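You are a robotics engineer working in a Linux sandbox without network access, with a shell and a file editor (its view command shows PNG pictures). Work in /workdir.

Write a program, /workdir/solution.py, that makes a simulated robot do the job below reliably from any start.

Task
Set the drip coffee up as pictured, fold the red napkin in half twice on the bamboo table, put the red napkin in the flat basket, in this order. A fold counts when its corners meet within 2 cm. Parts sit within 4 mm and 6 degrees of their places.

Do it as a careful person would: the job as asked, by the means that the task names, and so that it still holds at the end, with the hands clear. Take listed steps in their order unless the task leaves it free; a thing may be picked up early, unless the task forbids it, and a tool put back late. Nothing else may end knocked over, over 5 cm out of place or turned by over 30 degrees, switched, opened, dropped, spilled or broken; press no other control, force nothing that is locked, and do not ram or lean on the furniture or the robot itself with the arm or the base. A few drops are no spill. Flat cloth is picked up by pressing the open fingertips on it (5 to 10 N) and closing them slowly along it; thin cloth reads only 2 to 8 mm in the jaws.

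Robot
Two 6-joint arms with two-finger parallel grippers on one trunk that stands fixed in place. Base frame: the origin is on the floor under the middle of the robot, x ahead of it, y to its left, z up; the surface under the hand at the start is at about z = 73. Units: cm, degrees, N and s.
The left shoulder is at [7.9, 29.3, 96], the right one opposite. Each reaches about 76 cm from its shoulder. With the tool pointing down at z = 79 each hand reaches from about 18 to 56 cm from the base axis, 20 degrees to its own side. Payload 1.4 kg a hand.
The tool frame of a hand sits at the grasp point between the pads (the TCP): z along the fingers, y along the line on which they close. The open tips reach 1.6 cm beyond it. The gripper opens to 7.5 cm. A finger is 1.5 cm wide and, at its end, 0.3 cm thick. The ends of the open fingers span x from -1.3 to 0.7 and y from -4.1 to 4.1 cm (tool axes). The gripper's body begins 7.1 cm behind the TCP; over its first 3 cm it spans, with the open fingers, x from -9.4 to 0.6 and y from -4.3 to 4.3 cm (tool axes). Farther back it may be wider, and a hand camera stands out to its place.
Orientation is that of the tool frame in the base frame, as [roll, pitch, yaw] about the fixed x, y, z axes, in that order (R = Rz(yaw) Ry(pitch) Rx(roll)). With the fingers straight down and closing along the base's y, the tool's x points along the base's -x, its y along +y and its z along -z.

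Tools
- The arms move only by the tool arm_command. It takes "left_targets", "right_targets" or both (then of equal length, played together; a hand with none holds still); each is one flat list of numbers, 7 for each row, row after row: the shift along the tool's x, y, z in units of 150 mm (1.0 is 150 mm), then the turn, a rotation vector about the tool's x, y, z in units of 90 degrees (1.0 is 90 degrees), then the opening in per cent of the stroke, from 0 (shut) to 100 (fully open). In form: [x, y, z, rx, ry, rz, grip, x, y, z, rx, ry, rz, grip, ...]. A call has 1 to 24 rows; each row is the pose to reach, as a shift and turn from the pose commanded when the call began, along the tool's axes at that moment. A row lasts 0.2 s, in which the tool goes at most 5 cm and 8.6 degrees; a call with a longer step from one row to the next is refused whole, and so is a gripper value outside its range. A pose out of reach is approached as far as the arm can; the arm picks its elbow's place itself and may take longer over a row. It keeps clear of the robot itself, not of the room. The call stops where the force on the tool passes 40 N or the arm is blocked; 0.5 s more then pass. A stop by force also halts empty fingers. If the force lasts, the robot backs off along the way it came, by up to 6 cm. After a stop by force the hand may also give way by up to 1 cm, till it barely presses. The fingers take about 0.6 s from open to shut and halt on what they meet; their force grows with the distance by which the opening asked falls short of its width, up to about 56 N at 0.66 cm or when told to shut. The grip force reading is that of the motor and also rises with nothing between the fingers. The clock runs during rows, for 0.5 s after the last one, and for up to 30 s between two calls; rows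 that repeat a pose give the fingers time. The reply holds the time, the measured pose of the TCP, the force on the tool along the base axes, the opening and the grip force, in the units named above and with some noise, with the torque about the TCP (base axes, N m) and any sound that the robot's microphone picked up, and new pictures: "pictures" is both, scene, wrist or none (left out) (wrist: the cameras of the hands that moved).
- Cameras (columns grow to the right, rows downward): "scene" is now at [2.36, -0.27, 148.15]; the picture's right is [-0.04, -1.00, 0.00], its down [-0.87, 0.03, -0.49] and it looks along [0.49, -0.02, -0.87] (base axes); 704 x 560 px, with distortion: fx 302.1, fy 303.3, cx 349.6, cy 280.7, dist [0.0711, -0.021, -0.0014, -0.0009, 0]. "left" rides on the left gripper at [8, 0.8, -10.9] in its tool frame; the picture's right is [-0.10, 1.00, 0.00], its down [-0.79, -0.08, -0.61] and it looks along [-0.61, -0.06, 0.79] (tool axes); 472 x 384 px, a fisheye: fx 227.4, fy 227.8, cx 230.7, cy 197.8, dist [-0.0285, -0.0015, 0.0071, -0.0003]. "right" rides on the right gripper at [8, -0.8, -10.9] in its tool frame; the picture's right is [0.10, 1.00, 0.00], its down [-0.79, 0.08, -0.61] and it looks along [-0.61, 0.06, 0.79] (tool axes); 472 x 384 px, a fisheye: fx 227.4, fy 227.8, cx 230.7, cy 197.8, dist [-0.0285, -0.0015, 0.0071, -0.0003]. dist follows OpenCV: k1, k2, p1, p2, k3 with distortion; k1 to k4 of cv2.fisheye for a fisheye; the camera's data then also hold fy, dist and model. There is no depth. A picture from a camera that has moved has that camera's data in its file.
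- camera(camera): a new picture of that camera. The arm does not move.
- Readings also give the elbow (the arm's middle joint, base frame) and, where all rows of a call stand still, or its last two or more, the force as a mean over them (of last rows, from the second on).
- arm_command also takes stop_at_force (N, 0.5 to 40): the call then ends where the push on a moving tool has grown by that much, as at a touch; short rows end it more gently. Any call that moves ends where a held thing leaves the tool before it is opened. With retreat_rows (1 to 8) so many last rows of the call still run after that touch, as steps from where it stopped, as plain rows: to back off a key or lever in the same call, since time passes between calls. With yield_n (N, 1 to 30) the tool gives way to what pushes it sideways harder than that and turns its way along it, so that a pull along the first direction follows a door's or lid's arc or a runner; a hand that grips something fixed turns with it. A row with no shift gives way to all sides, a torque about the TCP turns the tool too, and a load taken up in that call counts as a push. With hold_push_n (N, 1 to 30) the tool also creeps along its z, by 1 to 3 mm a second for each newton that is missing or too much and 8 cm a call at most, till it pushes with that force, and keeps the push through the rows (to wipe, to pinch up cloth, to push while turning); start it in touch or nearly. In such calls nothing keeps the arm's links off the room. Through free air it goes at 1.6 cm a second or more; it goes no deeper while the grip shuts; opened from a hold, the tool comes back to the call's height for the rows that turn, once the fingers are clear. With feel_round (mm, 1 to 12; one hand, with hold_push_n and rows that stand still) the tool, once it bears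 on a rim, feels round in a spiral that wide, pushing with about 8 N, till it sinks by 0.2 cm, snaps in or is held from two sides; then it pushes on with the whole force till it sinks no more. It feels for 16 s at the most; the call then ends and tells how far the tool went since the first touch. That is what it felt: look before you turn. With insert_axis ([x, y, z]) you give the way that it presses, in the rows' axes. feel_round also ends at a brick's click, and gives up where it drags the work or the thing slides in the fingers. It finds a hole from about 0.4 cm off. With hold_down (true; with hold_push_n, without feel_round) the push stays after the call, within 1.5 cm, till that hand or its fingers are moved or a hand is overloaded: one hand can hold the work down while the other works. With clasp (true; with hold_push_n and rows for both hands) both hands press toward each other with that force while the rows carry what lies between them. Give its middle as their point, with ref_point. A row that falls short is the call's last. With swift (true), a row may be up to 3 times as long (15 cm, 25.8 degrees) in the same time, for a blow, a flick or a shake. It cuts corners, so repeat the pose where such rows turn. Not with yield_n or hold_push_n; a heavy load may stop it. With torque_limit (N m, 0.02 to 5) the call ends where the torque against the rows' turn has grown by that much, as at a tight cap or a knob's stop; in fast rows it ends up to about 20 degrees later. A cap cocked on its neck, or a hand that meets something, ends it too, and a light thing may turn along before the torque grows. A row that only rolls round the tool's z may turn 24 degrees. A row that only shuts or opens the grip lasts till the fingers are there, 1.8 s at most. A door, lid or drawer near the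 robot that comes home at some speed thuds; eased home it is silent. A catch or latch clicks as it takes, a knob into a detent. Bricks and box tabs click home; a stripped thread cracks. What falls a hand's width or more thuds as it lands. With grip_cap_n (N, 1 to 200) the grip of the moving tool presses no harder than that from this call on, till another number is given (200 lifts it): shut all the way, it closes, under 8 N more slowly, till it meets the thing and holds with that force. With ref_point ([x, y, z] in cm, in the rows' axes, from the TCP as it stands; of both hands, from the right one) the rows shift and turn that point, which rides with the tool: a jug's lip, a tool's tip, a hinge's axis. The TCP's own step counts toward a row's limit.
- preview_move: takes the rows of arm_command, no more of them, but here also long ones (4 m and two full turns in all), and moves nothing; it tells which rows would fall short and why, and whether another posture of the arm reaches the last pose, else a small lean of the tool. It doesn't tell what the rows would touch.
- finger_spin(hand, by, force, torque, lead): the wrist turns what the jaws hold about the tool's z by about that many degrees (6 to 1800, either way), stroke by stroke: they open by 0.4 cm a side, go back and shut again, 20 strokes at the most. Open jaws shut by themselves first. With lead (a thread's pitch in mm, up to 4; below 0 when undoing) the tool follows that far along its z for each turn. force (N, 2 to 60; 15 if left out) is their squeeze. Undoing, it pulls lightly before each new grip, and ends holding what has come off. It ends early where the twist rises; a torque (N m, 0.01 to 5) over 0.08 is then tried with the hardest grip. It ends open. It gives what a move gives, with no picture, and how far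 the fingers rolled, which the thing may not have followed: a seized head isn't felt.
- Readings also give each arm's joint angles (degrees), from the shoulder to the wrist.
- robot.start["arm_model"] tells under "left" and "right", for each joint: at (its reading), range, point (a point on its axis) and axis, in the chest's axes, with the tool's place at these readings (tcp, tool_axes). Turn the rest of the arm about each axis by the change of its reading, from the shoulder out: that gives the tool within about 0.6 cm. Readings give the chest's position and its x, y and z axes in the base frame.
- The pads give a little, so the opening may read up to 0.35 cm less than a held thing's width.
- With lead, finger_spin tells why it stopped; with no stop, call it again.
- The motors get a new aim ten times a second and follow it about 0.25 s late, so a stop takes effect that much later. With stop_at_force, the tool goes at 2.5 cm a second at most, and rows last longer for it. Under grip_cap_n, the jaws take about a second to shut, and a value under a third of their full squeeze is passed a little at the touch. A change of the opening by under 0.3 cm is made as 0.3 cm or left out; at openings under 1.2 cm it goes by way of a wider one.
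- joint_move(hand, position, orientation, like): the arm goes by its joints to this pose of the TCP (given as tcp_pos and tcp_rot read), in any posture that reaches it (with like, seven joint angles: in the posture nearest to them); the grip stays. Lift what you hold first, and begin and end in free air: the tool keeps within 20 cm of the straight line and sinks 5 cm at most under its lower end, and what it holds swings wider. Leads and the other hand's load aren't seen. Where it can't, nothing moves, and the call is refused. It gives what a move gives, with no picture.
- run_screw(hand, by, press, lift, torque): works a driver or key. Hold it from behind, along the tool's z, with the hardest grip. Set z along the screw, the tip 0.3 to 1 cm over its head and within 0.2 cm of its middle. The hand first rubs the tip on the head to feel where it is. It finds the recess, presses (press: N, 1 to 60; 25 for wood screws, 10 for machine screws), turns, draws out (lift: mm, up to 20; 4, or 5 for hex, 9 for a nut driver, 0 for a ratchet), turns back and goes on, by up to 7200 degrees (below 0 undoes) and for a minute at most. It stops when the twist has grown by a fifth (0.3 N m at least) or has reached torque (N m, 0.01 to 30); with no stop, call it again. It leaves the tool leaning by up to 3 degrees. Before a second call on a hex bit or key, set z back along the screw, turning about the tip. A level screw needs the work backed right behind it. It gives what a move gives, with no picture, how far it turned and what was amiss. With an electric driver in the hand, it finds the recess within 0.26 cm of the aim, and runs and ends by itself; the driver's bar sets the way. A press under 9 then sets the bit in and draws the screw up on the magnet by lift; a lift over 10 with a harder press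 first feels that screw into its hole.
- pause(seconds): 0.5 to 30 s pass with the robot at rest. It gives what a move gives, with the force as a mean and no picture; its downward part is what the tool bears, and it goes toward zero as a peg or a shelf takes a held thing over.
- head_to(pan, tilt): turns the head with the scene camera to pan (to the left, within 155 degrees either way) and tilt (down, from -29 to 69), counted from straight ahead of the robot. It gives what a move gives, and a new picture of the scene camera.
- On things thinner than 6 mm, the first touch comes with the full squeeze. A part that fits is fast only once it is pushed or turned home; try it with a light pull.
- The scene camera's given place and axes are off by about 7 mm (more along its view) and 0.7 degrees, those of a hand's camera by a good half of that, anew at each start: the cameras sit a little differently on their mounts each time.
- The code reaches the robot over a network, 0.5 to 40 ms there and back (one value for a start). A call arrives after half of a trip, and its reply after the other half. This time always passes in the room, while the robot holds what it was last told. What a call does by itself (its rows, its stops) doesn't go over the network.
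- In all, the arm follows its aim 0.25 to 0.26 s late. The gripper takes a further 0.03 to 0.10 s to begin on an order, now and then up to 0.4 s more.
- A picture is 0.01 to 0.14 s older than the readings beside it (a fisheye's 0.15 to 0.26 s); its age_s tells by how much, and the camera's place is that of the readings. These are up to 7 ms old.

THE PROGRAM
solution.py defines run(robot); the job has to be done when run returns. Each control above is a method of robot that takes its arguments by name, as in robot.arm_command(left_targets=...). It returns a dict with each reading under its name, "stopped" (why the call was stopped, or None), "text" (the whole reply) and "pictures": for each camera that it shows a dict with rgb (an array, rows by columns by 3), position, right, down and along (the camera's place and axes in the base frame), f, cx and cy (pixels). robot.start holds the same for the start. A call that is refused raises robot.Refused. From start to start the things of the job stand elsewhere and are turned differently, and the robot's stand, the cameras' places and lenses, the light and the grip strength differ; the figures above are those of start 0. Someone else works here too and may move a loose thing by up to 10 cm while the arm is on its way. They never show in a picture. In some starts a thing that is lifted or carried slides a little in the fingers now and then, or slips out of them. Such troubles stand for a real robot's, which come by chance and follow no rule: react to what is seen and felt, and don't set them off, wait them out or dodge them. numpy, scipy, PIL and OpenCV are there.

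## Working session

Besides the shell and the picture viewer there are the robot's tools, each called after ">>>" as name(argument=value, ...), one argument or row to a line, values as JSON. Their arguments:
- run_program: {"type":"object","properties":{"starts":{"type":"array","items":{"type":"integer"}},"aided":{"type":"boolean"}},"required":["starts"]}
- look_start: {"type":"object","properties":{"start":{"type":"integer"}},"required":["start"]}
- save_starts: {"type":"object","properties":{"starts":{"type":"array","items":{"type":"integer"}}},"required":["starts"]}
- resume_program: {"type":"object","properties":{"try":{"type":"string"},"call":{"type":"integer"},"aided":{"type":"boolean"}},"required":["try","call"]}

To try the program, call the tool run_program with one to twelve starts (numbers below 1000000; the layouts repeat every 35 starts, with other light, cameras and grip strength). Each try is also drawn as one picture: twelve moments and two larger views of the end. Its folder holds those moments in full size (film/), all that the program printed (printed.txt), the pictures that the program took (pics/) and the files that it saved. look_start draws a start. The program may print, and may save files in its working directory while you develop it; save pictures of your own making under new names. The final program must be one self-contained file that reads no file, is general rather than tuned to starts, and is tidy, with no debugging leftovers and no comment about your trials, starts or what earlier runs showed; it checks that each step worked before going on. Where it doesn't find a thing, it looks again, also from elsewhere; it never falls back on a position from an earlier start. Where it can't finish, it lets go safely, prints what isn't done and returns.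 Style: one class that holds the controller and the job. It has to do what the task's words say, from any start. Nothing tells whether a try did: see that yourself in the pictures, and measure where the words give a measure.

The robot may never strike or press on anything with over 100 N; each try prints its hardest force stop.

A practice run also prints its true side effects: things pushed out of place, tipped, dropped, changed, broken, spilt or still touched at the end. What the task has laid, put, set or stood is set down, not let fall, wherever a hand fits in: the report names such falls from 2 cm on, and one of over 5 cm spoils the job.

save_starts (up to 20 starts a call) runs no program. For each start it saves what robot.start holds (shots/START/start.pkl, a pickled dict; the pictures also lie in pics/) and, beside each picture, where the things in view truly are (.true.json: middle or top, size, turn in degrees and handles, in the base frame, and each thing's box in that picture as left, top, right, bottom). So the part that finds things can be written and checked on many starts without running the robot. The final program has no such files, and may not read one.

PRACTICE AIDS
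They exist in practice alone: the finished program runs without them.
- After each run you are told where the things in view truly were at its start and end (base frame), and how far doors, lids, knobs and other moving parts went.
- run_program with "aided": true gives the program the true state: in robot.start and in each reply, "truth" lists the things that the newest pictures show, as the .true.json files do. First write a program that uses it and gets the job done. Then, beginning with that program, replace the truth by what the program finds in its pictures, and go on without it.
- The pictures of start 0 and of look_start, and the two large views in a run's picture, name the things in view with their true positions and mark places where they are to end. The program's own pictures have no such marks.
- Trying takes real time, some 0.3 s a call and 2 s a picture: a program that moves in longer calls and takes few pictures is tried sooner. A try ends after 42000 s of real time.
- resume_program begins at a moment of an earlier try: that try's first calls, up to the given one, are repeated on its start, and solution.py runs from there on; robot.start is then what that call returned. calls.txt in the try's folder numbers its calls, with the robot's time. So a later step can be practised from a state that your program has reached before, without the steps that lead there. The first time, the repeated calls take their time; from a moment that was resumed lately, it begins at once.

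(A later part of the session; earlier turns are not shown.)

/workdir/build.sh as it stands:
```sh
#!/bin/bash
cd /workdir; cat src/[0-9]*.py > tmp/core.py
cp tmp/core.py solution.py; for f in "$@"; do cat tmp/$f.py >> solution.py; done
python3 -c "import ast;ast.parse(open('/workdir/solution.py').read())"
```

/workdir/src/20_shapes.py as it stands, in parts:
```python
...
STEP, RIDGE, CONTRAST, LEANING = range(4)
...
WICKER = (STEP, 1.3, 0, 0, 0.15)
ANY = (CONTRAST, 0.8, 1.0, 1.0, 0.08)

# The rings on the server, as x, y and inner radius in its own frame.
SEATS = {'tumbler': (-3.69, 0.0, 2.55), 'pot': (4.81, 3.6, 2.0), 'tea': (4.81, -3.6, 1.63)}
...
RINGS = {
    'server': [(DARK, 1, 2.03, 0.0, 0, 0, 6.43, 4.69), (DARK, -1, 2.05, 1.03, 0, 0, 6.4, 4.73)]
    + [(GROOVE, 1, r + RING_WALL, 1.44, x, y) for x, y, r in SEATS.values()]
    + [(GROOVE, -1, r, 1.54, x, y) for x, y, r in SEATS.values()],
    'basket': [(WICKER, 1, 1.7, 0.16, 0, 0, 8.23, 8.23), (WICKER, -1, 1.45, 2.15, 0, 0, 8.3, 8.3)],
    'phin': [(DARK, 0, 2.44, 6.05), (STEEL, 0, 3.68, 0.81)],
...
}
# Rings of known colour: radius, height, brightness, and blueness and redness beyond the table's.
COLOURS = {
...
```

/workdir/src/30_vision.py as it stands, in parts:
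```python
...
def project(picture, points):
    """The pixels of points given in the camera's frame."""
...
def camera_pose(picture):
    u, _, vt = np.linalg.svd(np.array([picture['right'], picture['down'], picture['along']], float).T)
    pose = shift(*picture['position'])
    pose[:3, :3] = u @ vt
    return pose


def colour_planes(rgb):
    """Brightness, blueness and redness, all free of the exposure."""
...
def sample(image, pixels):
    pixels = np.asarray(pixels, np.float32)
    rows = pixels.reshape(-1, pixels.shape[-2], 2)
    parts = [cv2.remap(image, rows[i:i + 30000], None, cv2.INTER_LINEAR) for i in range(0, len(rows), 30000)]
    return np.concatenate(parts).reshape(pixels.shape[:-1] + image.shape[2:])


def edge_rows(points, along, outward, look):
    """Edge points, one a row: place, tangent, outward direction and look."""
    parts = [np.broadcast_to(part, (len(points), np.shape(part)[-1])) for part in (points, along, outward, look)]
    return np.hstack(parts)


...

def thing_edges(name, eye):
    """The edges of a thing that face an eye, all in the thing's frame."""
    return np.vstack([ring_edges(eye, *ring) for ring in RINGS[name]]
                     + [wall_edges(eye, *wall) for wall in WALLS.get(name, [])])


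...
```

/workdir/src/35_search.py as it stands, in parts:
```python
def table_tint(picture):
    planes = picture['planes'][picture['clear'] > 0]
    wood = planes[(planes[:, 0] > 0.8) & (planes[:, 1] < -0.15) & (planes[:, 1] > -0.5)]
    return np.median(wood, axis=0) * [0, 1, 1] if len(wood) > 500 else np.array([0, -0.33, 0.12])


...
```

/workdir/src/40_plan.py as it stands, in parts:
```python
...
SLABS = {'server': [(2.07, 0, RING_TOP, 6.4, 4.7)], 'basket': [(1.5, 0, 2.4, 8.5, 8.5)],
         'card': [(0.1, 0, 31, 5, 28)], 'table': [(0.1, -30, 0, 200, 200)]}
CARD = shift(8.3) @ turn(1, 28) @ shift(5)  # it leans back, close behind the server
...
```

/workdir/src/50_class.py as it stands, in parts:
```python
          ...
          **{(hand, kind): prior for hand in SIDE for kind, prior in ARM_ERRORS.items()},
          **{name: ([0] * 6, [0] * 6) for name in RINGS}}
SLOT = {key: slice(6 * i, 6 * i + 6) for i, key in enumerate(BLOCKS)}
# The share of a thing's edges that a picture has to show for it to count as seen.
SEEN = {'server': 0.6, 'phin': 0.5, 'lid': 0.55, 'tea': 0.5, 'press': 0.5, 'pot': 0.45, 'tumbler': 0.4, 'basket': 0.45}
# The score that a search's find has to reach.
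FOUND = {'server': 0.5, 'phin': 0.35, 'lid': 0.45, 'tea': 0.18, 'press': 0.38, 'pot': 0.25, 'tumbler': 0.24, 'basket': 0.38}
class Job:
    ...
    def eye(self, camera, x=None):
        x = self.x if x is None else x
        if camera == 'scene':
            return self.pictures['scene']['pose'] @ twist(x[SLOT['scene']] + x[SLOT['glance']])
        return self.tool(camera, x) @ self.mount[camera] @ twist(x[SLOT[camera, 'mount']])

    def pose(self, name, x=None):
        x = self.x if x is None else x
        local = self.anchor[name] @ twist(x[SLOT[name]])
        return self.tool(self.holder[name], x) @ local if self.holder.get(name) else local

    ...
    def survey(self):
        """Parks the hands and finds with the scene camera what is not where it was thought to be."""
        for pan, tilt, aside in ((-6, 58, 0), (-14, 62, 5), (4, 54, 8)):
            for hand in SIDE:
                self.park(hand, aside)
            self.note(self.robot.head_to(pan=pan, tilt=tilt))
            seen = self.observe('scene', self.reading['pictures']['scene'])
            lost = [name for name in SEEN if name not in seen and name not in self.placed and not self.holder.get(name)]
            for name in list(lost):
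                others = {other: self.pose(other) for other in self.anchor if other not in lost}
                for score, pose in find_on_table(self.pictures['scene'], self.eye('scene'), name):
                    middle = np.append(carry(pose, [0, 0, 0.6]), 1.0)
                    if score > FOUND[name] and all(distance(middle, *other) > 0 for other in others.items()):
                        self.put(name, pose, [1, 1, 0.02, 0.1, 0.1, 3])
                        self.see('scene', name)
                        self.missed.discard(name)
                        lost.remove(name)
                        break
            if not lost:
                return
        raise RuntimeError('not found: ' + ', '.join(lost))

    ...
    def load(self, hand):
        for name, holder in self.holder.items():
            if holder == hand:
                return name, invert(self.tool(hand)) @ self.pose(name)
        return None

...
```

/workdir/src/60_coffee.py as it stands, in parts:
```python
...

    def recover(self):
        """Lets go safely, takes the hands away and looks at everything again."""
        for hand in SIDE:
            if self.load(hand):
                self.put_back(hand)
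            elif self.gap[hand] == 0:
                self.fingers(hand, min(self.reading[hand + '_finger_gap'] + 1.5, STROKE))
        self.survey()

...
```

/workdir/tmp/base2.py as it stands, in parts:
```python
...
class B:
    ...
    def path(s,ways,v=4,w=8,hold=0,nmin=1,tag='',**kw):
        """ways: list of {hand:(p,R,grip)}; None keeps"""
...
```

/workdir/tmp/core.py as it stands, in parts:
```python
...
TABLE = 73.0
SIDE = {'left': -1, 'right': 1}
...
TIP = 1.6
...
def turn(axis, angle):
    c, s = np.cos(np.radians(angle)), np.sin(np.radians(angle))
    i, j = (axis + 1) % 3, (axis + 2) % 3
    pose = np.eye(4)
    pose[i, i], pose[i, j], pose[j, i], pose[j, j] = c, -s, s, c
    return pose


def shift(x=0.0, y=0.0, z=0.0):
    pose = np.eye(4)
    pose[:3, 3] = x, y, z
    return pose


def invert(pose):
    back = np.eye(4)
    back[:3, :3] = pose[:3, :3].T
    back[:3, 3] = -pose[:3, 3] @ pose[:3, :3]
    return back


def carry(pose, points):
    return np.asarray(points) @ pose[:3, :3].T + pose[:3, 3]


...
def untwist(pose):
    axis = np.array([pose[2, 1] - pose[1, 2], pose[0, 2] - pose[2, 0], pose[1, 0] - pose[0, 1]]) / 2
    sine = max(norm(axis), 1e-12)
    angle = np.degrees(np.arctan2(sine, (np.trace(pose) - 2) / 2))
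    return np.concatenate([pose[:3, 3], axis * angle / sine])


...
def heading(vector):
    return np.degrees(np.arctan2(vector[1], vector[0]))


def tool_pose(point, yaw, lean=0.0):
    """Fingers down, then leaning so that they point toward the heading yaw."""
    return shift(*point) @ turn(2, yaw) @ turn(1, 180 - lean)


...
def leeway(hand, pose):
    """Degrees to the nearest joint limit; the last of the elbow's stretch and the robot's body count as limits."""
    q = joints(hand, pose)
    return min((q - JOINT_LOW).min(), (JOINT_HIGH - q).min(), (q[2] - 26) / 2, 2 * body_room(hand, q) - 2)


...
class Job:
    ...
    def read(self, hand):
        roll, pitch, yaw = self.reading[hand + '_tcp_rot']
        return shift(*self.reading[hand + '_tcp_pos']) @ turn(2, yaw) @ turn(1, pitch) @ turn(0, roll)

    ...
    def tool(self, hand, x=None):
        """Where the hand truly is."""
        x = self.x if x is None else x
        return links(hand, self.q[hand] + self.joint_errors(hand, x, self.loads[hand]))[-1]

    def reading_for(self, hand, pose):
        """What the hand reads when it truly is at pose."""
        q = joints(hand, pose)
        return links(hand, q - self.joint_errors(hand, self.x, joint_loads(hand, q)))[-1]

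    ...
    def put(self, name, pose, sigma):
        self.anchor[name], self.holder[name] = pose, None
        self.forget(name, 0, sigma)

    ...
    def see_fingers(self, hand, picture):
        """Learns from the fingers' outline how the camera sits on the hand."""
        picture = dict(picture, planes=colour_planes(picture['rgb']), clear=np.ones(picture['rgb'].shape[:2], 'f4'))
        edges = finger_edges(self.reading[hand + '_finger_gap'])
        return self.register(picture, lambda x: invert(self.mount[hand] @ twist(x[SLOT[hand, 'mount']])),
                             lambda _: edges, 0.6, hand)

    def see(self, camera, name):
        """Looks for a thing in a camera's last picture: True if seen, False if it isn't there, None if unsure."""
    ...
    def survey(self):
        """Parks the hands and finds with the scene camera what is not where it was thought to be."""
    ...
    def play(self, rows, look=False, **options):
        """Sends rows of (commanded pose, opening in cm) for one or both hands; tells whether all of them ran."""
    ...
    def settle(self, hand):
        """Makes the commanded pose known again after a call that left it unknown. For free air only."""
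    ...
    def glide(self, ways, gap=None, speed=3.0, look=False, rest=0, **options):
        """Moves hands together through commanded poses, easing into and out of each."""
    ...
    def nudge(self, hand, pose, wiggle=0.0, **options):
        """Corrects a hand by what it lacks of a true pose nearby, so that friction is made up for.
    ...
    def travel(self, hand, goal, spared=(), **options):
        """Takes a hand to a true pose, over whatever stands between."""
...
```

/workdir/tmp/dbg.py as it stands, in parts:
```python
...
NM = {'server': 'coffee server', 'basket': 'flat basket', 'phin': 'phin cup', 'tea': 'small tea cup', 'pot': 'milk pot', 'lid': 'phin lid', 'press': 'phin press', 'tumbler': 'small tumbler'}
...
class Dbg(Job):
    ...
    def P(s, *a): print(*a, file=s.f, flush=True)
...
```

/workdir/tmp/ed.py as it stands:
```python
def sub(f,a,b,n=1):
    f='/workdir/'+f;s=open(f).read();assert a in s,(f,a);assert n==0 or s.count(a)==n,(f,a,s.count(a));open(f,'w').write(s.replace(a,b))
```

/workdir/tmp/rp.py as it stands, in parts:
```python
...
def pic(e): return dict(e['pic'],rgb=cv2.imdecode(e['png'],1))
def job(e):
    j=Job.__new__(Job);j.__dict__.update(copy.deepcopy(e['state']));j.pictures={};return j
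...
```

View /workdir/tmp/a.png

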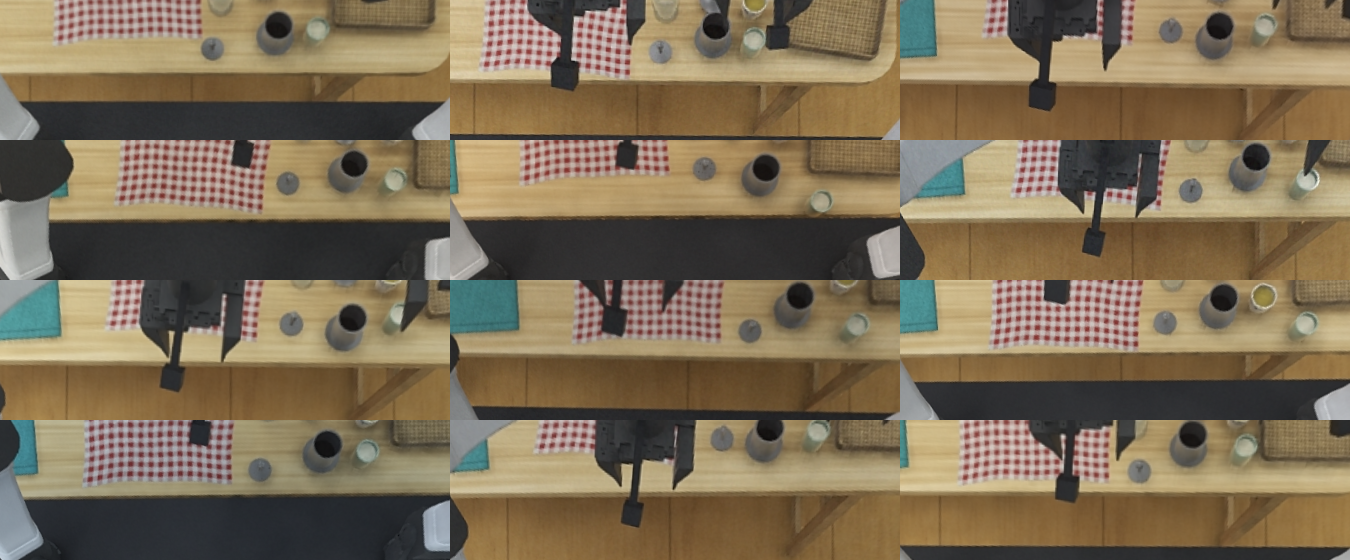

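```bash
cd /workdir; cat tmp/ed.py
python3 - <<'E'
import sys;sys.path.insert(0,'/workdir/tmp')
from ed import sub
sub('src/20_shapes.py',"ANY = (CONTRAST, 0.8, 1.0, 1.0, 0.08)\n","ANY = (CONTRAST, 0.8, 1.0, 1.0, 0.08)\nPINK = (STEP, 0, -1.5, -1.05, 0.15)\n")
sub('src/20_shapes.py',"# Rings of known colour:","""# The open napkin's corners, counter-clockwise from the near left, and how far the hem after each bows out.
CORNERS = np.array([[-15.44, 15.12, 0.15], [-14.91, -15.12, 0.15], [15.45, -15.12, 0.15], [14.9, 15.12, 0.15]])
BOWS = [[-0.39, -0.83, -1.17, -1.25, -1.12, -1.0, -0.96, -1.0, -0.94, -0.69, -0.31],
        [-0.11, -0.21, -0.12, 0.11, 0.39, 0.61, 0.63, 0.46, 0.2, 0.1, 0.02],
        [-0.03, -0.07, -0.04, 0.2, 0.57, 0.75, 0.7, 0.42, 0.15, 0.06, 0.06],
        [-0.36, -0.68, -0.84, -0.82, -0.64, -0.54, -0.47, -0.5, -0.55, -0.44, -0.24]]
# Rings of known colour:""")
sub('src/30_vision.py','''def thing_edges(name, eye):
    """The edges of a thing that face an eye, all in the thing's frame."""
''','''def hem_edges():
    rows = []
    for start, end, bows in zip(CORNERS, np.roll(CORNERS, -1, 0), BOWS):
        outward = np.cross(end - start, [0, 0, 1]) / norm(end - start)
        line = np.linspace(start, end, len(bows) + 2) + np.outer([0, *bows, 0], outward)
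        rows.append(edge_rows((line[:-1] + line[1:]) / 2, np.diff(line, axis=0), outward, PINK))
    return np.vstack(rows)


def thing_edges(name, eye):
    """The edges of a thing that face an eye, all in the thing's frame."""
    if name == 'napkin':
        return hem_edges()
''')
sub('src/50_class.py',"for name in RINGS}}","for name in (*RINGS, 'napkin')}}")
sub('src/50_class.py',"'tumbler': 0.4, 'basket': 0.45}","'tumbler': 0.4,\n        'basket': 0.45, 'napkin': 0.55}")
sub('src/50_class.py',"lost = [name for name in SEEN if","lost = [name for name in FOUND if")
sub('src/40_plan.py',"'card': [(0.1, 0, 31, 5, 28)],","'napkin': [(0.1, 0, 0.1, 15, 15)], 'card': [(0.1, 0, 31, 5, 28)],")
E
cat >> src/35_search.py <<'E'


# The spots of the table at which pictures are read for cloth and for the table's edge.
PITCH = 0.2
GRID = np.dstack(np.meshgrid(np.arange(12, 85, PITCH), np.arange(-68, 58, PITCH), TABLE + 0.2, indexing='ij'))


def from_above(picture, camera):
    """The picture's planes at the grid's spots, with colours beyond the table's, and where they can be seen."""
    pixels = project(picture, carry(invert(camera), GRID))
    return sample(picture['planes'], pixels) - picture['tint'], sample(picture['clear'], pixels) > 0.9


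def cloth_spots(picture, camera):
    """The spots that the largest patch of red and white check covers."""
    planes, clear = from_above(picture, camera)
    light, blue, red = np.moveaxis(planes, 2, 0)
    pink = (blue + 0.7 * red > 0.135) & (light + 1.5 * red > 0.35) & clear
    check = cv2.blur((pink & (red > 0.08)).astype(np.float32), (11, 11)) > 0.2
    mask = pink & (cv2.dilate(check.astype(np.uint8), np.ones((13, 13), np.uint8)) > 0)
    count, labels = cv2.connectedComponents(mask.astype(np.uint8))
    return GRID[labels == 1 + np.argmax(np.bincount(labels[mask] - 1, minlength=1))] if count > 1 else GRID[:0, 0]


def cloth_corners(spots):
    """The corners of a patch, counter-clockwise from the near left, and its frame."""
    (x, y), _, angle = cv2.minAreaRect(spots[:, :2].astype(np.float32))
    frame = shift(x, y, TABLE) @ turn(2, (angle + 45) % 90 - 45)
    return spots[np.argmax(carry(invert(frame), spots)[:, :2] @ np.sign(CORNERS[:, :2]).T, axis=0)], frame


def table_edge(picture, camera, y):
    """How far ahead the table begins near y."""
    light = np.median(from_above(picture, camera)[0][:, abs(GRID[0, :, 1] - y) < 22, 0], axis=1)[:150]
    return GRID[3 + np.argmax((light[6:] - light[:-6]) * light[6:] ** 2), 0, 0]
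E
./build.sh dbg; cat > tmp/nap0.py <<'E'
from rp import *
from col import truth
import time
ims=[]
for run in sorted(glob.glob('/workdir/runs/01[45]_*')):
    L=load(run.split('/')[-1]);e=L[0];j=job(L[1]);p=pic(e)
    j.pictures['scene']=q=dict(p,pose=camera_pose(p),planes=colour_planes(p['rgb']),clear=np.ones((560,704),'f4'));q['tint']=table_tint(q)
    T=L[1]['state']['truth'];d=np.mean([j.pose(n)[:2,3]-T[NM[n]]['centre'][:2] for n in NM],0)
    t=time.time();s=cloth_spots(q,j.eye('scene'));C,fr=cloth_corners(s);t=time.time()-t
    print(len(s)*.04,(C[:,:2]-d-np.array(T['red napkin']['own_corners'])[:,:2]).ravel(),'edge %.1f'%(table_edge(q,j.eye('scene'),0)-d[0]-T['bamboo table']['top'][0]),'%.2f'%t)
E
cd tmp; python3 nap0.py
```

```text
def sub(f,a,b,n=1):
    f='/workdir/'+f;s=open(f).read();assert a in s,(f,a);assert n==0 or s.count(a)==n,(f,a,s.count(a));open(f,'w').write(s.replace(a,b))
884.28 [ 0.32 -0.54  0.52  0.36 -0.88  0.06 -0.08 -0.54] edge -35.1 0.02
892.48 [-0.31 -0.4  -0.01  0.3  -0.41  1.4  -1.01  0.1 ] edge -35.2 0.01
889.28 [-0.11 -0.3  -0.01  0.4  -1.01  0.8  -0.91 -0.1 ] edge -35.3 0.02
890.6 [-0.72 -0.75 -0.22  0.35 -0.82  0.75 -1.02 -0.05] edge -35.4 0.01
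878.08 [ 0.32 -0.63  0.22  0.27 -0.78  0.27 -0.38 -1.13] edge -35.2 0.01
891.28 [ 0.04 -0.26  0.34  0.14 -0.46  0.74 -0.46 -0.26] edge -35.3 0.01
891.76 [-0.17 -0.44  0.33  0.06 -0.47  1.16 -0.67 -0.14] edge -35.3 0.02
893.16 [-0.34 -0.36 -0.04  0.14 -1.04  0.54 -1.04  0.14] edge -35.4 0.01
878.0 [ 0.52 -0.63  0.22  0.27 -0.78  0.27 -0.38 -1.13] edge -35.2 0.01
890.72 [-0.04 -0.27  0.26  0.13 -0.54  0.53 -0.54 -0.27] edge -35.3 0.01
```

```bash
cd /workdir; cat > src/70_napkin.py <<'E'

    # ------------------------------------------------------------ the napkin

    def find_napkin(self):
        picture, eye = self.pictures['scene'], self.eye('scene')
        spots = cloth_spots(picture, eye)
        if len(spots) * PITCH ** 2 < 100:
            raise RuntimeError('not found: napkin')
        corners, frame = cloth_corners(spots)
        self.edge = table_edge(picture, eye, frame[1, 3])
        for quarter in range(4):
            self.put('napkin', shift(*spots[:, :2].mean(0), TABLE) @ turn(2, heading(corners[2] + corners[3] - corners[0] - corners[1]) + 90 * quarter), [0.5, 0.5, 0.02, 0.1, 0.1, 2])
            if self.see('scene', 'napkin'):
                return
        raise RuntimeError('the napkin does not lie open')
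E
python3 - <<'E'
s=open('/workdir/src/60_coffee.py').read()
i=s.index("\n    def recover(self):")
open('/workdir/src/60_coffee.py','w').write(s[:i])
open('/workdir/src/80_run.py','w').write(s[i:])
E
cat >> src/40_plan.py <<'E'


def pinch_pose(hand, spot, yaw):
    """The tool's pose with the fingertips on both sides of a spot, as upright as the arm's reach allows."""
    poses = [shift(*spot) @ tool_pose([0, 0, 0], yaw, lean) @ shift(-0.2, 0, -TIP) for lean in range(0, 50, 3)]
    return max(poses, key=lambda pose: min(leeway(hand, pose), 5))
E
cat > tmp/x1.py <<'E'

VAR=[(2.5,.3),(3.7,.3),(5,.3),(3.7,1.0),(5,-.6),(7,-.6),(3.7,-.6),(5,1.0)]
def snap(s,tag,hands=SIDE):
    for h in hands: cv2.imwrite('%s_%s.png'%(tag,h[0]),s.pictures[h]['rgb'][...,::-1])
def exp(s):
    import os
    k=int(os.getcwd().split('start')[-1]);k=STARTS.index(k)
    for hand in SIDE: s.see_fingers(hand, s.robot.start['pictures'][hand])
    s.survey();s.find_napkin();s.P('edge',s.edge,'nap',s.pose('napkin')[:3,3],heading(s.pose('napkin')[:2,0]))
    fr=s.pose('napkin');a=heading(fr[:2,0]);C=carry(fr,CORNERS)
    for trial in range(4):
        gap,out=VAR[(k+trial*2+(k//8)*0)%8]
        def goal(h,z):
            c=C[0 if h=='left' else 1]
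            p=c+carry(turn(2,a),[.3-out+gap/2,SIDE[h]*2.2,0]);p[2]=TABLE+z
            return pinch_pose(h,p,a+90*SIDE[h])
        def relook():
            if 'napkin' in s.anchor: C[:]=carry(s.pose('napkin'),CORNERS);return
            for h in SIDE:
                sp=cloth_spots(s.pictures[h],s.eye(h));i=0 if h=='left' else 1
                C[i]=sp[np.argmax(sp@carry(turn(2,a),[-1,-SIDE[h],0]))]
        if trial==0:
            for h in SIDE: s.travel(h,goal(h,12),gap=gap,look=True)
            relook()
        s.glide({h:[s.reading_for(h,goal(h,5))] for h in SIDE},gap=gap,look=True);relook()
        s.glide({h:[s.reading_for(h,goal(h,1.2))] for h in SIDE},speed=1.5,look=True)
        if trial==0: relook()
        for h in SIDE:
            if norm((goal(h,1)-s.tool(h))[:2,3])>.2: s.nudge(h,goal(h,.8),look=True)
        snap(s,'t%da'%trial)
        s.anchor.pop('napkin',None)
        for h in SIDE: s.P('hover',h,untwist(invert(goal(h,0))@s.tool(h)),'lean %.0f'%np.degrees(np.arccos(-s.tool(h)[2,2])))
        s.play({h:[(s.aim[h],gap)]*6 for h in SIDE},hold_push_n=7,grip_cap_n=200)
        for h in SIDE: s.P('press',h,untwist(invert(goal(h,0))@s.tool(h)))
        s.play({h:[(s.aim[h],g) for g in list(np.linspace(gap,0,int(gap*3)+1)[1:])+[0,0]] for h in SIDE},hold_push_n=7,look=True);snap(s,'t%db'%trial)
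        for h in SIDE: s.P('shut',h,untwist(invert(goal(h,0))@s.tool(h)))
        s.glide({h:[shift(z=4)@s.aim[h]] for h in SIDE},speed=1,look=True);snap(s,'t%dc'%trial)
        s.P('RES',trial,gap,out,[s.reading[h+'_finger_gap'] for h in SIDE],'margin',C[:2,0]-s.edge)
        for h in SIDE: s.settle(h)
        s.glide({h:[s.reading_for(h,goal(h,1))] for h in SIDE},speed=1)
        s.glide({h:[s.aim[h]] for h in SIDE},gap=4,rest=4)
        s.glide({h:[s.reading_for(h,goal(h,7))] for h in SIDE},look=True);snap(s,'t%dd'%trial);relook()
STARTS=[35,36,38,43,45,46,48,52,53,54,55,57]
Dbg.run=exp
E
./build.sh dbg x1
```

```text
(no output)
```

>>> run_program(
  starts=[35,36,38,43,45,46,48,52,53,54,55,57],
  aided=true,
)

```text
start 35: the program ran to its end; ended at 107 s after 51 calls; force stops 0; side effects: none; picture: runs/016_start35/film.png
truly, at the start (base frame, cm): coffee server middle [54.8, -5.6, 73.9], turned -92.0 degrees; small tumbler middle [38.6, 1.0, 76.9], turned -78.0 degrees; phin cup middle [31.9, -9.8, 76.0], turned -90.0 degrees; phin press middle [29.8, 2.6, 75.0], turned -76.0 degrees; phin lid middle [42.6, -7.6, 74.5], turned -97.0 degrees; milk pot middle [32.0, -17.5, 75.3], turned -90.0 degrees; small tea cup middle [42.6, -16.1, 75.1], turned -94.0 degrees; red napkin middle [46.7, 19.9, 73.0], its own corners [[30.3, 34.8, 73.1], [31.8, 4.6, 73.1], [62.1, 5.6, 73.1], [60.6, 35.8, 73.1]], 100% lying open; bamboo table top [60.0, 36.5, 73.0], turned -90.0 degrees; guest basket top [43.6, -31.4, 73.4], turned -91.0 degrees; flat basket middle [43.6, -31.4, 74.2], turned -91.0 degrees
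truly, at the end (base frame, cm): coffee server middle [54.8, -5.6, 73.9], turned -92.0 degrees; small tumbler middle [38.6, 1.0, 76.9], turned -78.0 degrees; phin cup middle [31.9, -9.8, 76.0], turned -90.0 degrees; phin press middle [29.8, 2.6, 75.0], turned -76.0 degrees; phin lid middle [42.6, -7.6, 74.5], turned -97.0 degrees; small tea cup middle [42.6, -16.1, 75.1], turned -94.0 degrees; red napkin middle [41.7, 20.0, 73.1], its own corners [[27.4, 34.1, 74.2], [30.2, 4.9, 73.0], [57.0, 5.8, 73.1], [55.3, 36.0, 73.1]], 98% lying open; bamboo table top [60.0, 36.5, 73.0], turned -90.0 degrees; guest basket top [43.6, -31.4, 73.4], turned -91.0 degrees; teal t-shirt middle [51.6, 65.5, 73.2], its own corners (two of the hem, then the upper outer ends) [[29.7, 47.3, 73.2], [27.3, 80.5, 73.2], [61.3, 91.5, 73.3], [64.8, 41.2, 73.3]], the middle of its top edge [71.8, 67.0, 73.2], 100% lying open; flat basket middle [43.6, -31.4, 74.2], turned -91.0 degrees

start 36: the program ran to its end; ended at 80 s after 38 calls; force stops 0; side effects: guest napkin is still touched; picture: runs/016_start36/film.png
truly, at the start (base frame, cm): coffee server middle [61.7, -20.1, 73.9], turned -80.0 degrees; small tumbler middle [44.4, -10.0, 76.9], turned -99.0 degrees; phin cup middle [39.4, -19.6, 76.0], turned -87.0 degrees; phin press middle [34.0, -7.3, 75.0], turned -93.0 degrees; phin lid middle [48.2, -19.2, 74.5], turned -87.0 degrees; milk pot middle [39.4, -28.5, 75.3], turned -84.0 degrees; small tea cup middle [48.8, -27.9, 75.1], turned -84.0 degrees; red napkin middle [52.0, 11.3, 73.0], its own corners [[34.8, 25.3, 73.1], [38.0, -4.8, 73.1], [68.2, -2.1, 73.1], [65.0, 27.9, 73.1]], 100% lying open; bamboo table top [65.0, 26.5, 73.0], turned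 -90.0 degrees; guest basket top [48.1, -43.2, 73.4], turned -91.0 degrees; flat basket middle [48.1, -43.2, 74.2], turned -91.0 degrees
truly, at the end (base frame, cm): coffee server middle [61.7, -20.1, 73.9], turned -80.0 degrees; small tumbler middle [44.4, -10.0, 76.9], turned -99.0 degrees; phin press middle [34.0, -7.3, 75.0], turned -93.0 degrees; red napkin middle [47.7, 11.2, 73.7], its own corners [[37.1, 25.3, 74.0], [37.7, -3.6, 73.5], [63.1, -2.1, 73.1], [59.3, 27.9, 73.1]], 82% lying open; bamboo table top [65.0, 26.5, 73.0], turned -90.0 degrees; guest basket top [48.1, -43.2, 73.4], turned -91.0 degrees; teal t-shirt middle [56.6, 55.5, 73.2], its own corners (two of the hem, then the upper outer ends) [[34.7, 37.3, 73.2], [32.3, 70.5, 73.2], [66.3, 81.5, 73.3], [69.8, 31.2, 73.3]], the middle of its top edge [76.8, 57.0, 73.2], 100% lying open; flat basket middle [48.1, -43.2, 74.2], turned -91.0 degrees; coffee leaflet middle [82.5, -12.6, 86.3], turned -91.0 degrees

start 38: the program ran to its end; ended at 110 s after 52 calls; force stops 0; side effects: none; picture: runs/016_start38/film.png
truly, at the start (base frame, cm): coffee server middle [61.6, -13.7, 73.9], turned -80.0 degrees; small tumbler middle [47.4, -5.9, 76.9], turned -63.0 degrees; phin cup middle [37.1, -13.2, 76.0], turned -85.0 degrees; phin press middle [37.7, -2.9, 75.0], turned -145.0 degrees; phin lid middle [47.8, -14.0, 74.5], turned -90.0 degrees; milk pot middle [37.3, -22.0, 75.3], turned -95.0 degrees; small tea cup middle [46.6, -21.5, 75.1], turned -89.0 degrees; red napkin middle [50.1, 17.5, 73.0], its own corners [[33.8, 32.6, 73.1], [35.1, 2.3, 73.1], [65.4, 3.0, 73.1], [64.1, 33.3, 73.1]], 100% lying open; bamboo table top [65.0, 31.5, 73.0], turned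 -90.0 degrees; guest basket top [53.9, -37.5, 73.4], turned -92.0 degrees; flat basket middle [53.9, -37.5, 74.2], turned -92.0 degrees
truly, at the end (base frame, cm): coffee server middle [61.6, -13.7, 73.9], turned -80.0 degrees; small tumbler middle [47.4, -5.9, 76.9], turned -63.0 degrees; phin cup middle [37.1, -13.2, 76.0], turned -85.0 degrees; phin press middle [37.7, -2.9, 75.0], turned -145.0 degrees; milk pot middle [37.3, -22.0, 75.3], turned -95.0 degrees; small tea cup middle [46.6, -21.5, 75.1], turned -89.0 degrees; red napkin middle [45.6, 18.8, 73.2], its own corners [[33.8, 32.8, 74.3], [37.0, 4.2, 73.1], [60.8, 4.9, 73.1], [57.8, 35.0, 73.1]], 87% lying open; bamboo table top [65.0, 31.5, 73.0], turned -90.0 degrees; guest basket top [53.9, -37.5, 73.4], turned -92.0 degrees; teal t-shirt middle [56.6, 60.5, 73.2], its own corners (two of the hem, then the upper outer ends) [[34.7, 42.3, 73.2], [32.3, 75.5, 73.2], [66.3, 86.5, 73.3], [69.8, 36.2, 73.3]], the middle of its top edge [76.8, 62.0, 73.2], 100% lying open

start 43: the program ran to its end; ended at 116 s after 51 calls; force stops 0; side effects: guest napkin is still touched; picture: runs/016_start43/film.png
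truly, at the start (base frame, cm): coffee server middle [50.9, -15.8, 73.9], turned -81.0 degrees; small tumbler middle [37.6, -4.3, 76.9], turned -104.0 degrees; phin cup middle [27.2, -17.8, 76.0], turned -86.0 degrees; phin press middle [29.3, -6.8, 75.0], turned 15.0 degrees; phin lid middle [38.2, -12.6, 74.5], turned -86.0 degrees; milk pot middle [21.5, -28.7, 75.3], turned -62.0 degrees; small tea cup middle [36.0, -21.8, 75.1], turned -105.0 degrees; red napkin middle [42.7, 15.6, 73.0], its own corners [[26.1, 30.3, 73.1], [28.0, 0.1, 73.1], [58.4, 1.5, 73.1], [56.4, 31.7, 73.1]], 100% lying open; bamboo table top [55.0, 31.5, 73.0], turned -90.0 degrees; guest basket top [37.7, -37.7, 73.4], turned -93.0 degrees; flat basket middle [37.7, -37.7, 74.2], turned -93.0 degrees
truly, at the end (base frame, cm): coffee server middle [50.9, -15.8, 73.9], turned -81.0 degrees; small tumbler middle [37.6, -4.3, 76.9], turned -104.0 degrees; phin press middle [29.3, -6.8, 75.0], turned 15.0 degrees; phin lid middle [38.2, -12.6, 74.5], turned -86.0 degrees; red napkin middle [37.4, 12.5, 73.3], its own corners [[25.9, 29.8, 73.5], [24.4, 2.2, 73.3], [49.1, -4.2, 73.1], [52.5, 25.9, 73.1]], 87% lying open; bamboo table top [55.0, 31.5, 73.0], turned -90.0 degrees; guest basket top [37.7, -37.7, 73.4], turned -93.0 degrees; teal t-shirt middle [46.6, 60.5, 73.2], its own corners (two of the hem, then the upper outer ends) [[24.7, 42.3, 73.2], [22.3, 75.5, 73.2], [56.3, 86.5, 73.3], [59.8, 36.2, 73.3]], the middle of its top edge [66.8, 62.0, 73.2], 100% lying open; coffee leaflet middle [71.4, -6.0, 86.3], turned -90.0 degrees; flat basket middle [37.7, -37.7, 74.2], turned -93.0 degrees

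start 45: the program ran to its end; ended at 113 s after 49 calls; force stops 0; side effects: none; picture: runs/016_start45/film.png
truly, at the start (base frame, cm): coffee server middle [65.5, -5.9, 73.9], turned -104.0 degrees; small tumbler middle [48.7, 1.6, 76.9], turned -78.0 degrees; phin cup middle [37.9, -9.3, 76.0], turned -79.0 degrees; phin press middle [35.5, 0.6, 75.0], turned -106.0 degrees; phin lid middle [47.7, -9.4, 74.5], turned -79.0 degrees; milk pot middle [38.7, -17.6, 75.3], turned -77.0 degrees; small tea cup middle [47.5, -17.5, 75.1], turned -91.0 degrees; red napkin middle [48.2, 22.8, 73.0], its own corners [[32.7, 38.7, 73.1], [32.4, 8.4, 73.1], [62.8, 7.6, 73.1], [63.0, 37.8, 73.1]], 100% lying open; bamboo table top [65.0, 36.5, 73.0], turned -90.0 degrees; guest basket top [45.8, -32.6, 73.4], turned -92.0 degrees; flat basket middle [45.8, -32.6, 74.2], turned -92.0 degrees
truly, at the end (base frame, cm): coffee server middle [65.5, -5.9, 73.9], turned -104.0 degrees; small tumbler middle [48.7, 1.6, 76.9], turned -78.0 degrees; phin cup middle [37.9, -9.3, 76.0], turned -79.0 degrees; phin press middle [35.5, 0.6, 75.0], turned -106.0 degrees; milk pot middle [38.7, -17.6, 75.3], turned -77.0 degrees; small tea cup middle [47.5, -17.5, 75.1], turned -91.0 degrees; red napkin middle [41.5, 22.5, 73.3], its own corners [[32.8, 38.6, 74.0], [27.6, 12.1, 71.8], [53.6, 6.1, 73.1], [56.4, 36.3, 73.1]], 84% lying open; bamboo table top [65.0, 36.5, 73.0], turned -90.0 degrees; guest basket top [45.8, -32.6, 73.4], turned -92.0 degrees; teal t-shirt middle [56.6, 65.5, 73.2], its own corners (two of the hem, then the upper outer ends) [[34.7, 47.3, 73.2], [32.3, 80.5, 73.2], [66.3, 91.5, 73.3], [69.8, 41.2, 73.3]], the middle of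 its top edge [76.8, 67.0, 73.2], 100% lying open

start 46: the program ran to its end; ended at 126 s after 50 calls; force stops 0; side effects: none; picture: runs/016_start46/film.png
truly, at the start (base frame, cm): coffee server middle [55.7, -7.2, 73.9], turned -81.0 degrees; small tumbler middle [39.8, 2.0, 76.9], turned -88.0 degrees; phin cup middle [32.8, -9.4, 76.0], turned -80.0 degrees; phin press middle [29.4, -0.6, 75.0], turned -110.0 degrees; phin lid middle [42.9, -6.5, 74.5], turned -86.0 degrees; milk pot middle [31.7, -18.1, 75.3], turned -116.0 degrees; small tea cup middle [42.1, -16.9, 75.1], turned -23.0 degrees; red napkin middle [42.7, 22.7, 73.0], its own corners [[27.7, 39.0, 73.1], [26.5, 8.8, 73.1], [56.8, 7.0, 73.1], [58.0, 37.2, 73.1]], 100% lying open; bamboo table top [60.0, 36.5, 73.0], turned -90.0 degrees; guest basket top [41.9, -32.8, 73.4], turned -88.0 degrees; flat basket middle [41.9, -32.8, 74.2], turned -88.0 degrees
truly, at the end (base frame, cm): coffee server middle [55.7, -7.2, 73.9], turned -81.0 degrees; small tumbler middle [39.8, 2.0, 76.9], turned -88.0 degrees; phin cup middle [32.8, -9.4, 76.0], turned -80.0 degrees; phin press middle [29.4, -0.6, 75.0], turned -110.0 degrees; small tea cup middle [42.1, -16.9, 75.1], turned -23.0 degrees; red napkin middle [34.9, 22.7, 73.1], its own corners [[28.6, 39.0, 73.4], [26.0, 9.8, 73.1], [47.2, 6.4, 73.1], [49.8, 36.5, 73.1]], 86% lying open; bamboo table top [60.0, 36.5, 73.0], turned -90.0 degrees; guest basket top [41.9, -32.8, 73.4], turned -88.0 degrees; teal t-shirt middle [51.6, 65.5, 73.2], its own corners (two of the hem, then the upper outer ends) [[29.7, 47.3, 73.2], [27.3, 80.5, 73.2], [61.3, 91.5, 73.3], [64.8, 41.2, 73.3]], the middle of its top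 edge [71.8, 67.0, 73.2], 100% lying open

start 48: the program ran to its end; ended at 106 s after 52 calls; force stops 0; side effects: none; picture: runs/016_start48/film.png
truly, at the start (base frame, cm): coffee server middle [58.0, -4.6, 73.9], turned -87.0 degrees; small tumbler middle [45.4, 7.3, 76.9], turned -88.0 degrees; phin cup middle [35.3, -3.7, 76.0], turned -54.0 degrees; phin press middle [37.1, 6.1, 75.0], turned -14.0 degrees; phin lid middle [45.4, -2.5, 74.5], turned -7.0 degrees; milk pot middle [35.6, -14.9, 75.3], turned -109.0 degrees; small tea cup middle [45.6, -11.2, 75.1], turned -87.0 degrees; red napkin middle [50.1, 25.9, 73.0], its own corners [[34.6, 41.8, 73.1], [34.3, 11.5, 73.1], [64.7, 10.7, 73.1], [64.9, 40.9, 73.1]], 100% lying open; bamboo table top [65.0, 41.5, 73.0], turned -90.0 degrees; guest basket top [49.9, -29.1, 73.4], turned -90.0 degrees; flat basket middle [49.9, -29.1, 74.2], turned -90.0 degrees
truly, at the end (base frame, cm): coffee server middle [58.0, -4.6, 73.9], turned -87.0 degrees; small tumbler middle [45.4, 7.3, 76.9], turned -88.0 degrees; phin cup middle [35.3, -3.7, 76.0], turned -54.0 degrees; phin press middle [37.1, 6.1, 75.0], turned -14.0 degrees; red napkin middle [43.0, 25.6, 73.3], its own corners [[35.4, 40.8, 73.1], [33.8, 11.2, 73.1], [57.1, 11.1, 73.1], [55.6, 41.3, 73.1]], 83% lying open; bamboo table top [65.0, 41.5, 73.0], turned -90.0 degrees; guest basket top [49.9, -29.1, 73.4], turned -90.0 degrees; teal t-shirt middle [56.6, 70.5, 73.2], its own corners (two of the hem, then the upper outer ends) [[34.7, 52.3, 73.2], [32.3, 85.5, 73.2], [66.3, 96.5, 73.3], [69.8, 46.2, 73.3]], the middle of its top edge [76.8, 72.0, 73.2], 100% lying open

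start 52: the program ran to its end; ended at 115 s after 50 calls; force stops 0; side effects: none; picture: runs/016_start52/film.png
truly, at the start (base frame, cm): coffee server middle [66.1, -21.6, 73.9], turned -89.0 degrees; small tumbler middle [53.3, -10.6, 76.9], turned -97.0 degrees; phin cup middle [44.3, -19.0, 76.0], turned -88.0 degrees; phin press middle [45.0, -9.6, 75.0], turned -95.0 degrees; phin lid middle [53.7, -19.7, 74.5], turned -90.0 degrees; milk pot middle [41.7, -27.5, 75.3], turned -43.0 degrees; small tea cup middle [49.3, -27.1, 75.1], turned -98.0 degrees; red napkin middle [55.1, 10.9, 73.0], its own corners [[39.6, 26.8, 73.1], [39.3, -3.5, 73.1], [69.7, -4.3, 73.1], [69.9, 25.9, 73.1]], 100% lying open; bamboo table top [70.0, 26.5, 73.0], turned -90.0 degrees; guest basket top [51.1, -42.9, 73.4], turned -86.0 degrees; flat basket middle [51.1, -42.9, 74.2], turned -86.0 degrees
truly, at the end (base frame, cm): coffee server middle [66.1, -21.6, 73.9], turned -89.0 degrees; small tumbler middle [53.3, -10.6, 76.9], turned -97.0 degrees; phin cup middle [44.3, -19.0, 76.0], turned -88.0 degrees; phin press middle [45.0, -9.6, 75.0], turned -95.0 degrees; phin lid middle [53.7, -19.7, 74.5], turned -90.0 degrees; red napkin middle [48.9, 11.4, 73.2], its own corners [[42.5, 26.3, 73.1], [42.9, -2.7, 73.1], [62.8, -3.4, 73.1], [62.1, 26.8, 73.1]], 84% lying open; bamboo table top [70.0, 26.5, 73.0], turned -90.0 degrees; guest basket top [51.1, -42.9, 73.4], turned -86.0 degrees; teal t-shirt middle [61.6, 55.5, 73.2], its own corners (two of the hem, then the upper outer ends) [[39.7, 37.3, 73.2], [37.3, 70.5, 73.2], [71.3, 81.5, 73.3], [74.8, 31.2, 73.3]], the middle of its top edge [81.8, 57.0, 73.2], 100% lying open; flat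 basket middle [51.1, -42.9, 74.2], turned -86.0 degrees

start 53: the program ran to its end; ended at 116 s after 50 calls; force stops 0; side effects: none; picture: runs/016_start53/film.png
truly, at the start (base frame, cm): coffee server middle [67.1, -9.7, 73.9], turned -75.0 degrees; small tumbler middle [52.4, -0.4, 76.9], turned -139.0 degrees; phin cup middle [42.0, -9.7, 76.0], turned -89.0 degrees; phin press middle [40.5, 0.9, 75.0], turned -58.0 degrees; phin lid middle [51.8, -11.1, 74.5], turned -95.0 degrees; milk pot middle [39.5, -18.1, 75.3], turned 2.0 degrees; small tea cup middle [53.3, -18.3, 75.1], turned -87.0 degrees; red napkin middle [58.6, 22.0, 73.0], its own corners [[42.1, 36.9, 73.1], [43.8, 6.6, 73.1], [74.1, 7.7, 73.1], [72.4, 37.9, 73.1]], 100% lying open; bamboo table top [70.0, 36.5, 73.0], turned -90.0 degrees; guest basket top [51.7, -33.4, 73.4], turned -88.0 degrees; flat basket middle [51.7, -33.4, 74.2], turned -88.0 degrees
truly, at the end (base frame, cm): coffee server middle [67.1, -9.7, 73.9], turned -75.0 degrees; small tumbler middle [52.4, -0.4, 76.9], turned -139.0 degrees; phin cup middle [42.0, -9.7, 76.0], turned -89.0 degrees; phin press middle [40.5, 0.9, 75.0], turned -58.0 degrees; small tea cup middle [53.3, -18.3, 75.1], turned -87.0 degrees; red napkin middle [53.1, 19.2, 73.3], its own corners [[42.7, 35.7, 73.5], [41.1, 9.5, 73.1], [66.8, 3.5, 73.1], [67.2, 33.8, 73.1]], 89% lying open; bamboo table top [70.0, 36.5, 73.0], turned -90.0 degrees; guest basket top [51.7, -33.4, 73.4], turned -88.0 degrees; teal t-shirt middle [61.6, 65.5, 73.2], its own corners (two of the hem, then the upper outer ends) [[39.7, 47.3, 73.2], [37.3, 80.5, 73.2], [71.3, 91.5, 73.3], [74.8, 41.2, 73.3]], the middle of its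 top edge [81.8, 67.0, 73.2], 100% lying open

start 54: the program ran to its end; ended at 110 s after 54 calls; force stops 0; side effects: none; picture: runs/016_start54/film.png
truly, at the start (base frame, cm): coffee server middle [62.2, -14.0, 73.9], turned -91.0 degrees; small tumbler middle [39.5, -4.5, 76.9], turned -81.0 degrees; phin cup middle [32.7, -13.3, 76.0], turned -90.0 degrees; phin press middle [32.1, -2.3, 75.0], turned -88.0 degrees; phin lid middle [41.9, -13.2, 74.5], turned -58.0 degrees; milk pot middle [31.1, -21.8, 75.3], turned 26.0 degrees; small tea cup middle [41.9, -22.9, 75.1], turned -97.0 degrees; red napkin middle [46.3, 16.5, 73.0], its own corners [[29.4, 30.9, 73.1], [31.9, 0.7, 73.1], [62.2, 2.7, 73.1], [59.7, 32.8, 73.1]], 100% lying open; bamboo table top [60.0, 31.5, 73.0], turned -90.0 degrees; guest basket top [41.0, -37.3, 73.4], turned -90.0 degrees; flat basket middle [41.0, -37.3, 74.2], turned -90.0 degrees
truly, at the end (base frame, cm): coffee server middle [62.2, -14.0, 73.9], turned -91.0 degrees; small tumbler middle [39.5, -4.5, 76.9], turned -81.0 degrees; phin cup middle [32.7, -13.3, 76.0], turned -90.0 degrees; phin press middle [32.1, -2.3, 75.0], turned -88.0 degrees; phin lid middle [41.9, -13.2, 74.5], turned -58.0 degrees; red napkin middle [40.6, 15.5, 73.3], its own corners [[32.4, 30.9, 74.3], [31.0, 1.8, 73.7], [53.2, 0.4, 73.1], [54.4, 30.5, 73.1]], 82% lying open; bamboo table top [60.0, 31.5, 73.0], turned -90.0 degrees; guest basket top [41.0, -37.3, 73.4], turned -90.0 degrees; teal t-shirt middle [51.6, 60.5, 73.2], its own corners (two of the hem, then the upper outer ends) [[29.7, 42.3, 73.2], [27.3, 75.5, 73.2], [61.3, 86.5, 73.3], [64.8, 36.2, 73.3]], the middle of its top edge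 [71.8, 62.0, 73.2], 100% lying open; flat basket middle [41.0, -37.3, 74.2], turned -90.0 degrees

start 55: the program ran to its end; ended at 124 s after 49 calls; force stops 0; side effects: none; picture: runs/016_start55/film.png
truly, at the start (base frame, cm): coffee server middle [54.5, -9.0, 73.9], turned -90.0 degrees; small tumbler middle [42.9, 0.3, 76.9], turned -83.0 degrees; phin cup middle [33.0, -8.7, 76.0], turned -90.0 degrees; phin press middle [33.2, -0.2, 75.0], turned -136.0 degrees; phin lid middle [43.0, -7.6, 74.5], turned -173.0 degrees; milk pot middle [29.9, -16.5, 75.3], turned 66.0 degrees; small tea cup middle [41.4, -16.0, 75.1], turned -107.0 degrees; red napkin middle [42.8, 20.9, 73.0], its own corners [[28.8, 38.1, 73.1], [25.7, 8.0, 73.1], [55.9, 4.4, 73.1], [58.9, 34.5, 73.1]], 100% lying open; bamboo table top [60.0, 36.5, 73.0], turned -90.0 degrees; guest basket top [37.8, -32.6, 73.4], turned -91.0 degrees; flat basket middle [37.8, -32.6, 74.2], turned -91.0 degrees
truly, at the end (base frame, cm): coffee server middle [54.5, -9.0, 73.9], turned -90.0 degrees; small tumbler middle [42.9, 0.3, 76.9], turned -83.0 degrees; phin cup middle [33.0, -8.7, 76.0], turned -90.0 degrees; phin press middle [33.2, -0.2, 75.0], turned -136.0 degrees; phin lid middle [43.0, -7.6, 74.5], turned -173.0 degrees; small tea cup middle [41.4, -16.0, 75.1], turned -107.0 degrees; red napkin middle [35.0, 21.5, 72.7], its own corners [[24.2, 38.6, 73.3], [25.5, 10.4, 65.7], [46.2, 4.1, 73.1], [51.4, 34.0, 73.1]], 88% lying open; bamboo table top [60.0, 36.5, 73.0], turned -90.0 degrees; guest basket top [37.8, -32.6, 73.4], turned -91.0 degrees; teal t-shirt middle [51.6, 65.5, 73.2], its own corners (two of the hem, then the upper outer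 ends) [[29.7, 47.3, 73.2], [27.3, 80.5, 73.2], [61.3, 91.5, 73.3], [64.8, 41.2, 73.3]], the middle of its top edge [71.8, 67.0, 73.2], 100% lying open

start 57: the program ran to its end; ended at 113 s after 51 calls; force stops 0; side effects: none; picture: runs/016_start57/film.png
truly, at the start (base frame, cm): coffee server middle [64.7, -8.4, 73.9], turned -95.0 degrees; small tumbler middle [49.0, -0.7, 76.9], turned -92.0 degrees; phin cup middle [42.0, -8.9, 76.0], turned -92.0 degrees; phin press middle [39.4, -0.3, 75.0], turned -89.0 degrees; phin lid middle [52.8, -9.0, 74.5], turned -90.0 degrees; milk pot middle [44.6, -17.4, 75.3], turned 103.0 degrees; small tea cup middle [51.6, -16.6, 75.1], turned -86.0 degrees; red napkin middle [58.0, 21.3, 73.0], its own corners [[44.0, 38.6, 73.1], [40.9, 8.5, 73.1], [71.1, 4.8, 73.1], [74.1, 34.9, 73.1]], 100% lying open; bamboo table top [70.0, 36.5, 73.0], turned -90.0 degrees; guest basket top [53.6, -33.2, 73.4], turned -92.0 degrees; flat basket middle [53.6, -33.2, 74.2], turned -92.0 degrees
truly, at the end (base frame, cm): coffee server middle [64.7, -8.4, 73.9], turned -95.0 degrees; small tumbler middle [49.1, -0.6, 76.9], turned -95.0 degrees; phin cup middle [42.0, -8.9, 76.0], turned -92.0 degrees; phin press middle [39.4, -0.3, 75.0], turned -89.0 degrees; phin lid middle [52.8, -9.0, 74.5], turned -90.0 degrees; red napkin middle [51.5, 20.6, 73.4], its own corners [[41.1, 34.9, 74.5], [43.1, 12.9, 73.8], [64.4, 5.4, 73.1], [63.9, 35.6, 73.1]], 76% lying open; bamboo table top [70.0, 36.5, 73.0], turned -90.0 degrees; guest basket top [53.6, -33.2, 73.4], turned -92.0 degrees; teal t-shirt middle [61.6, 65.6, 73.2], its own corners (two of the hem, then the upper outer ends) [[39.6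, 47.3, 73.2], [37.3, 80.6, 73.2], [71.3, 91.6, 73.3], [74.8, 41.2, 73.3]], the middle of its top edge [81.8, 67.0, 73.2], 100% lying open; flat basket middle [53.6, -33.2, 74.2], turned -92.0 degrees
```

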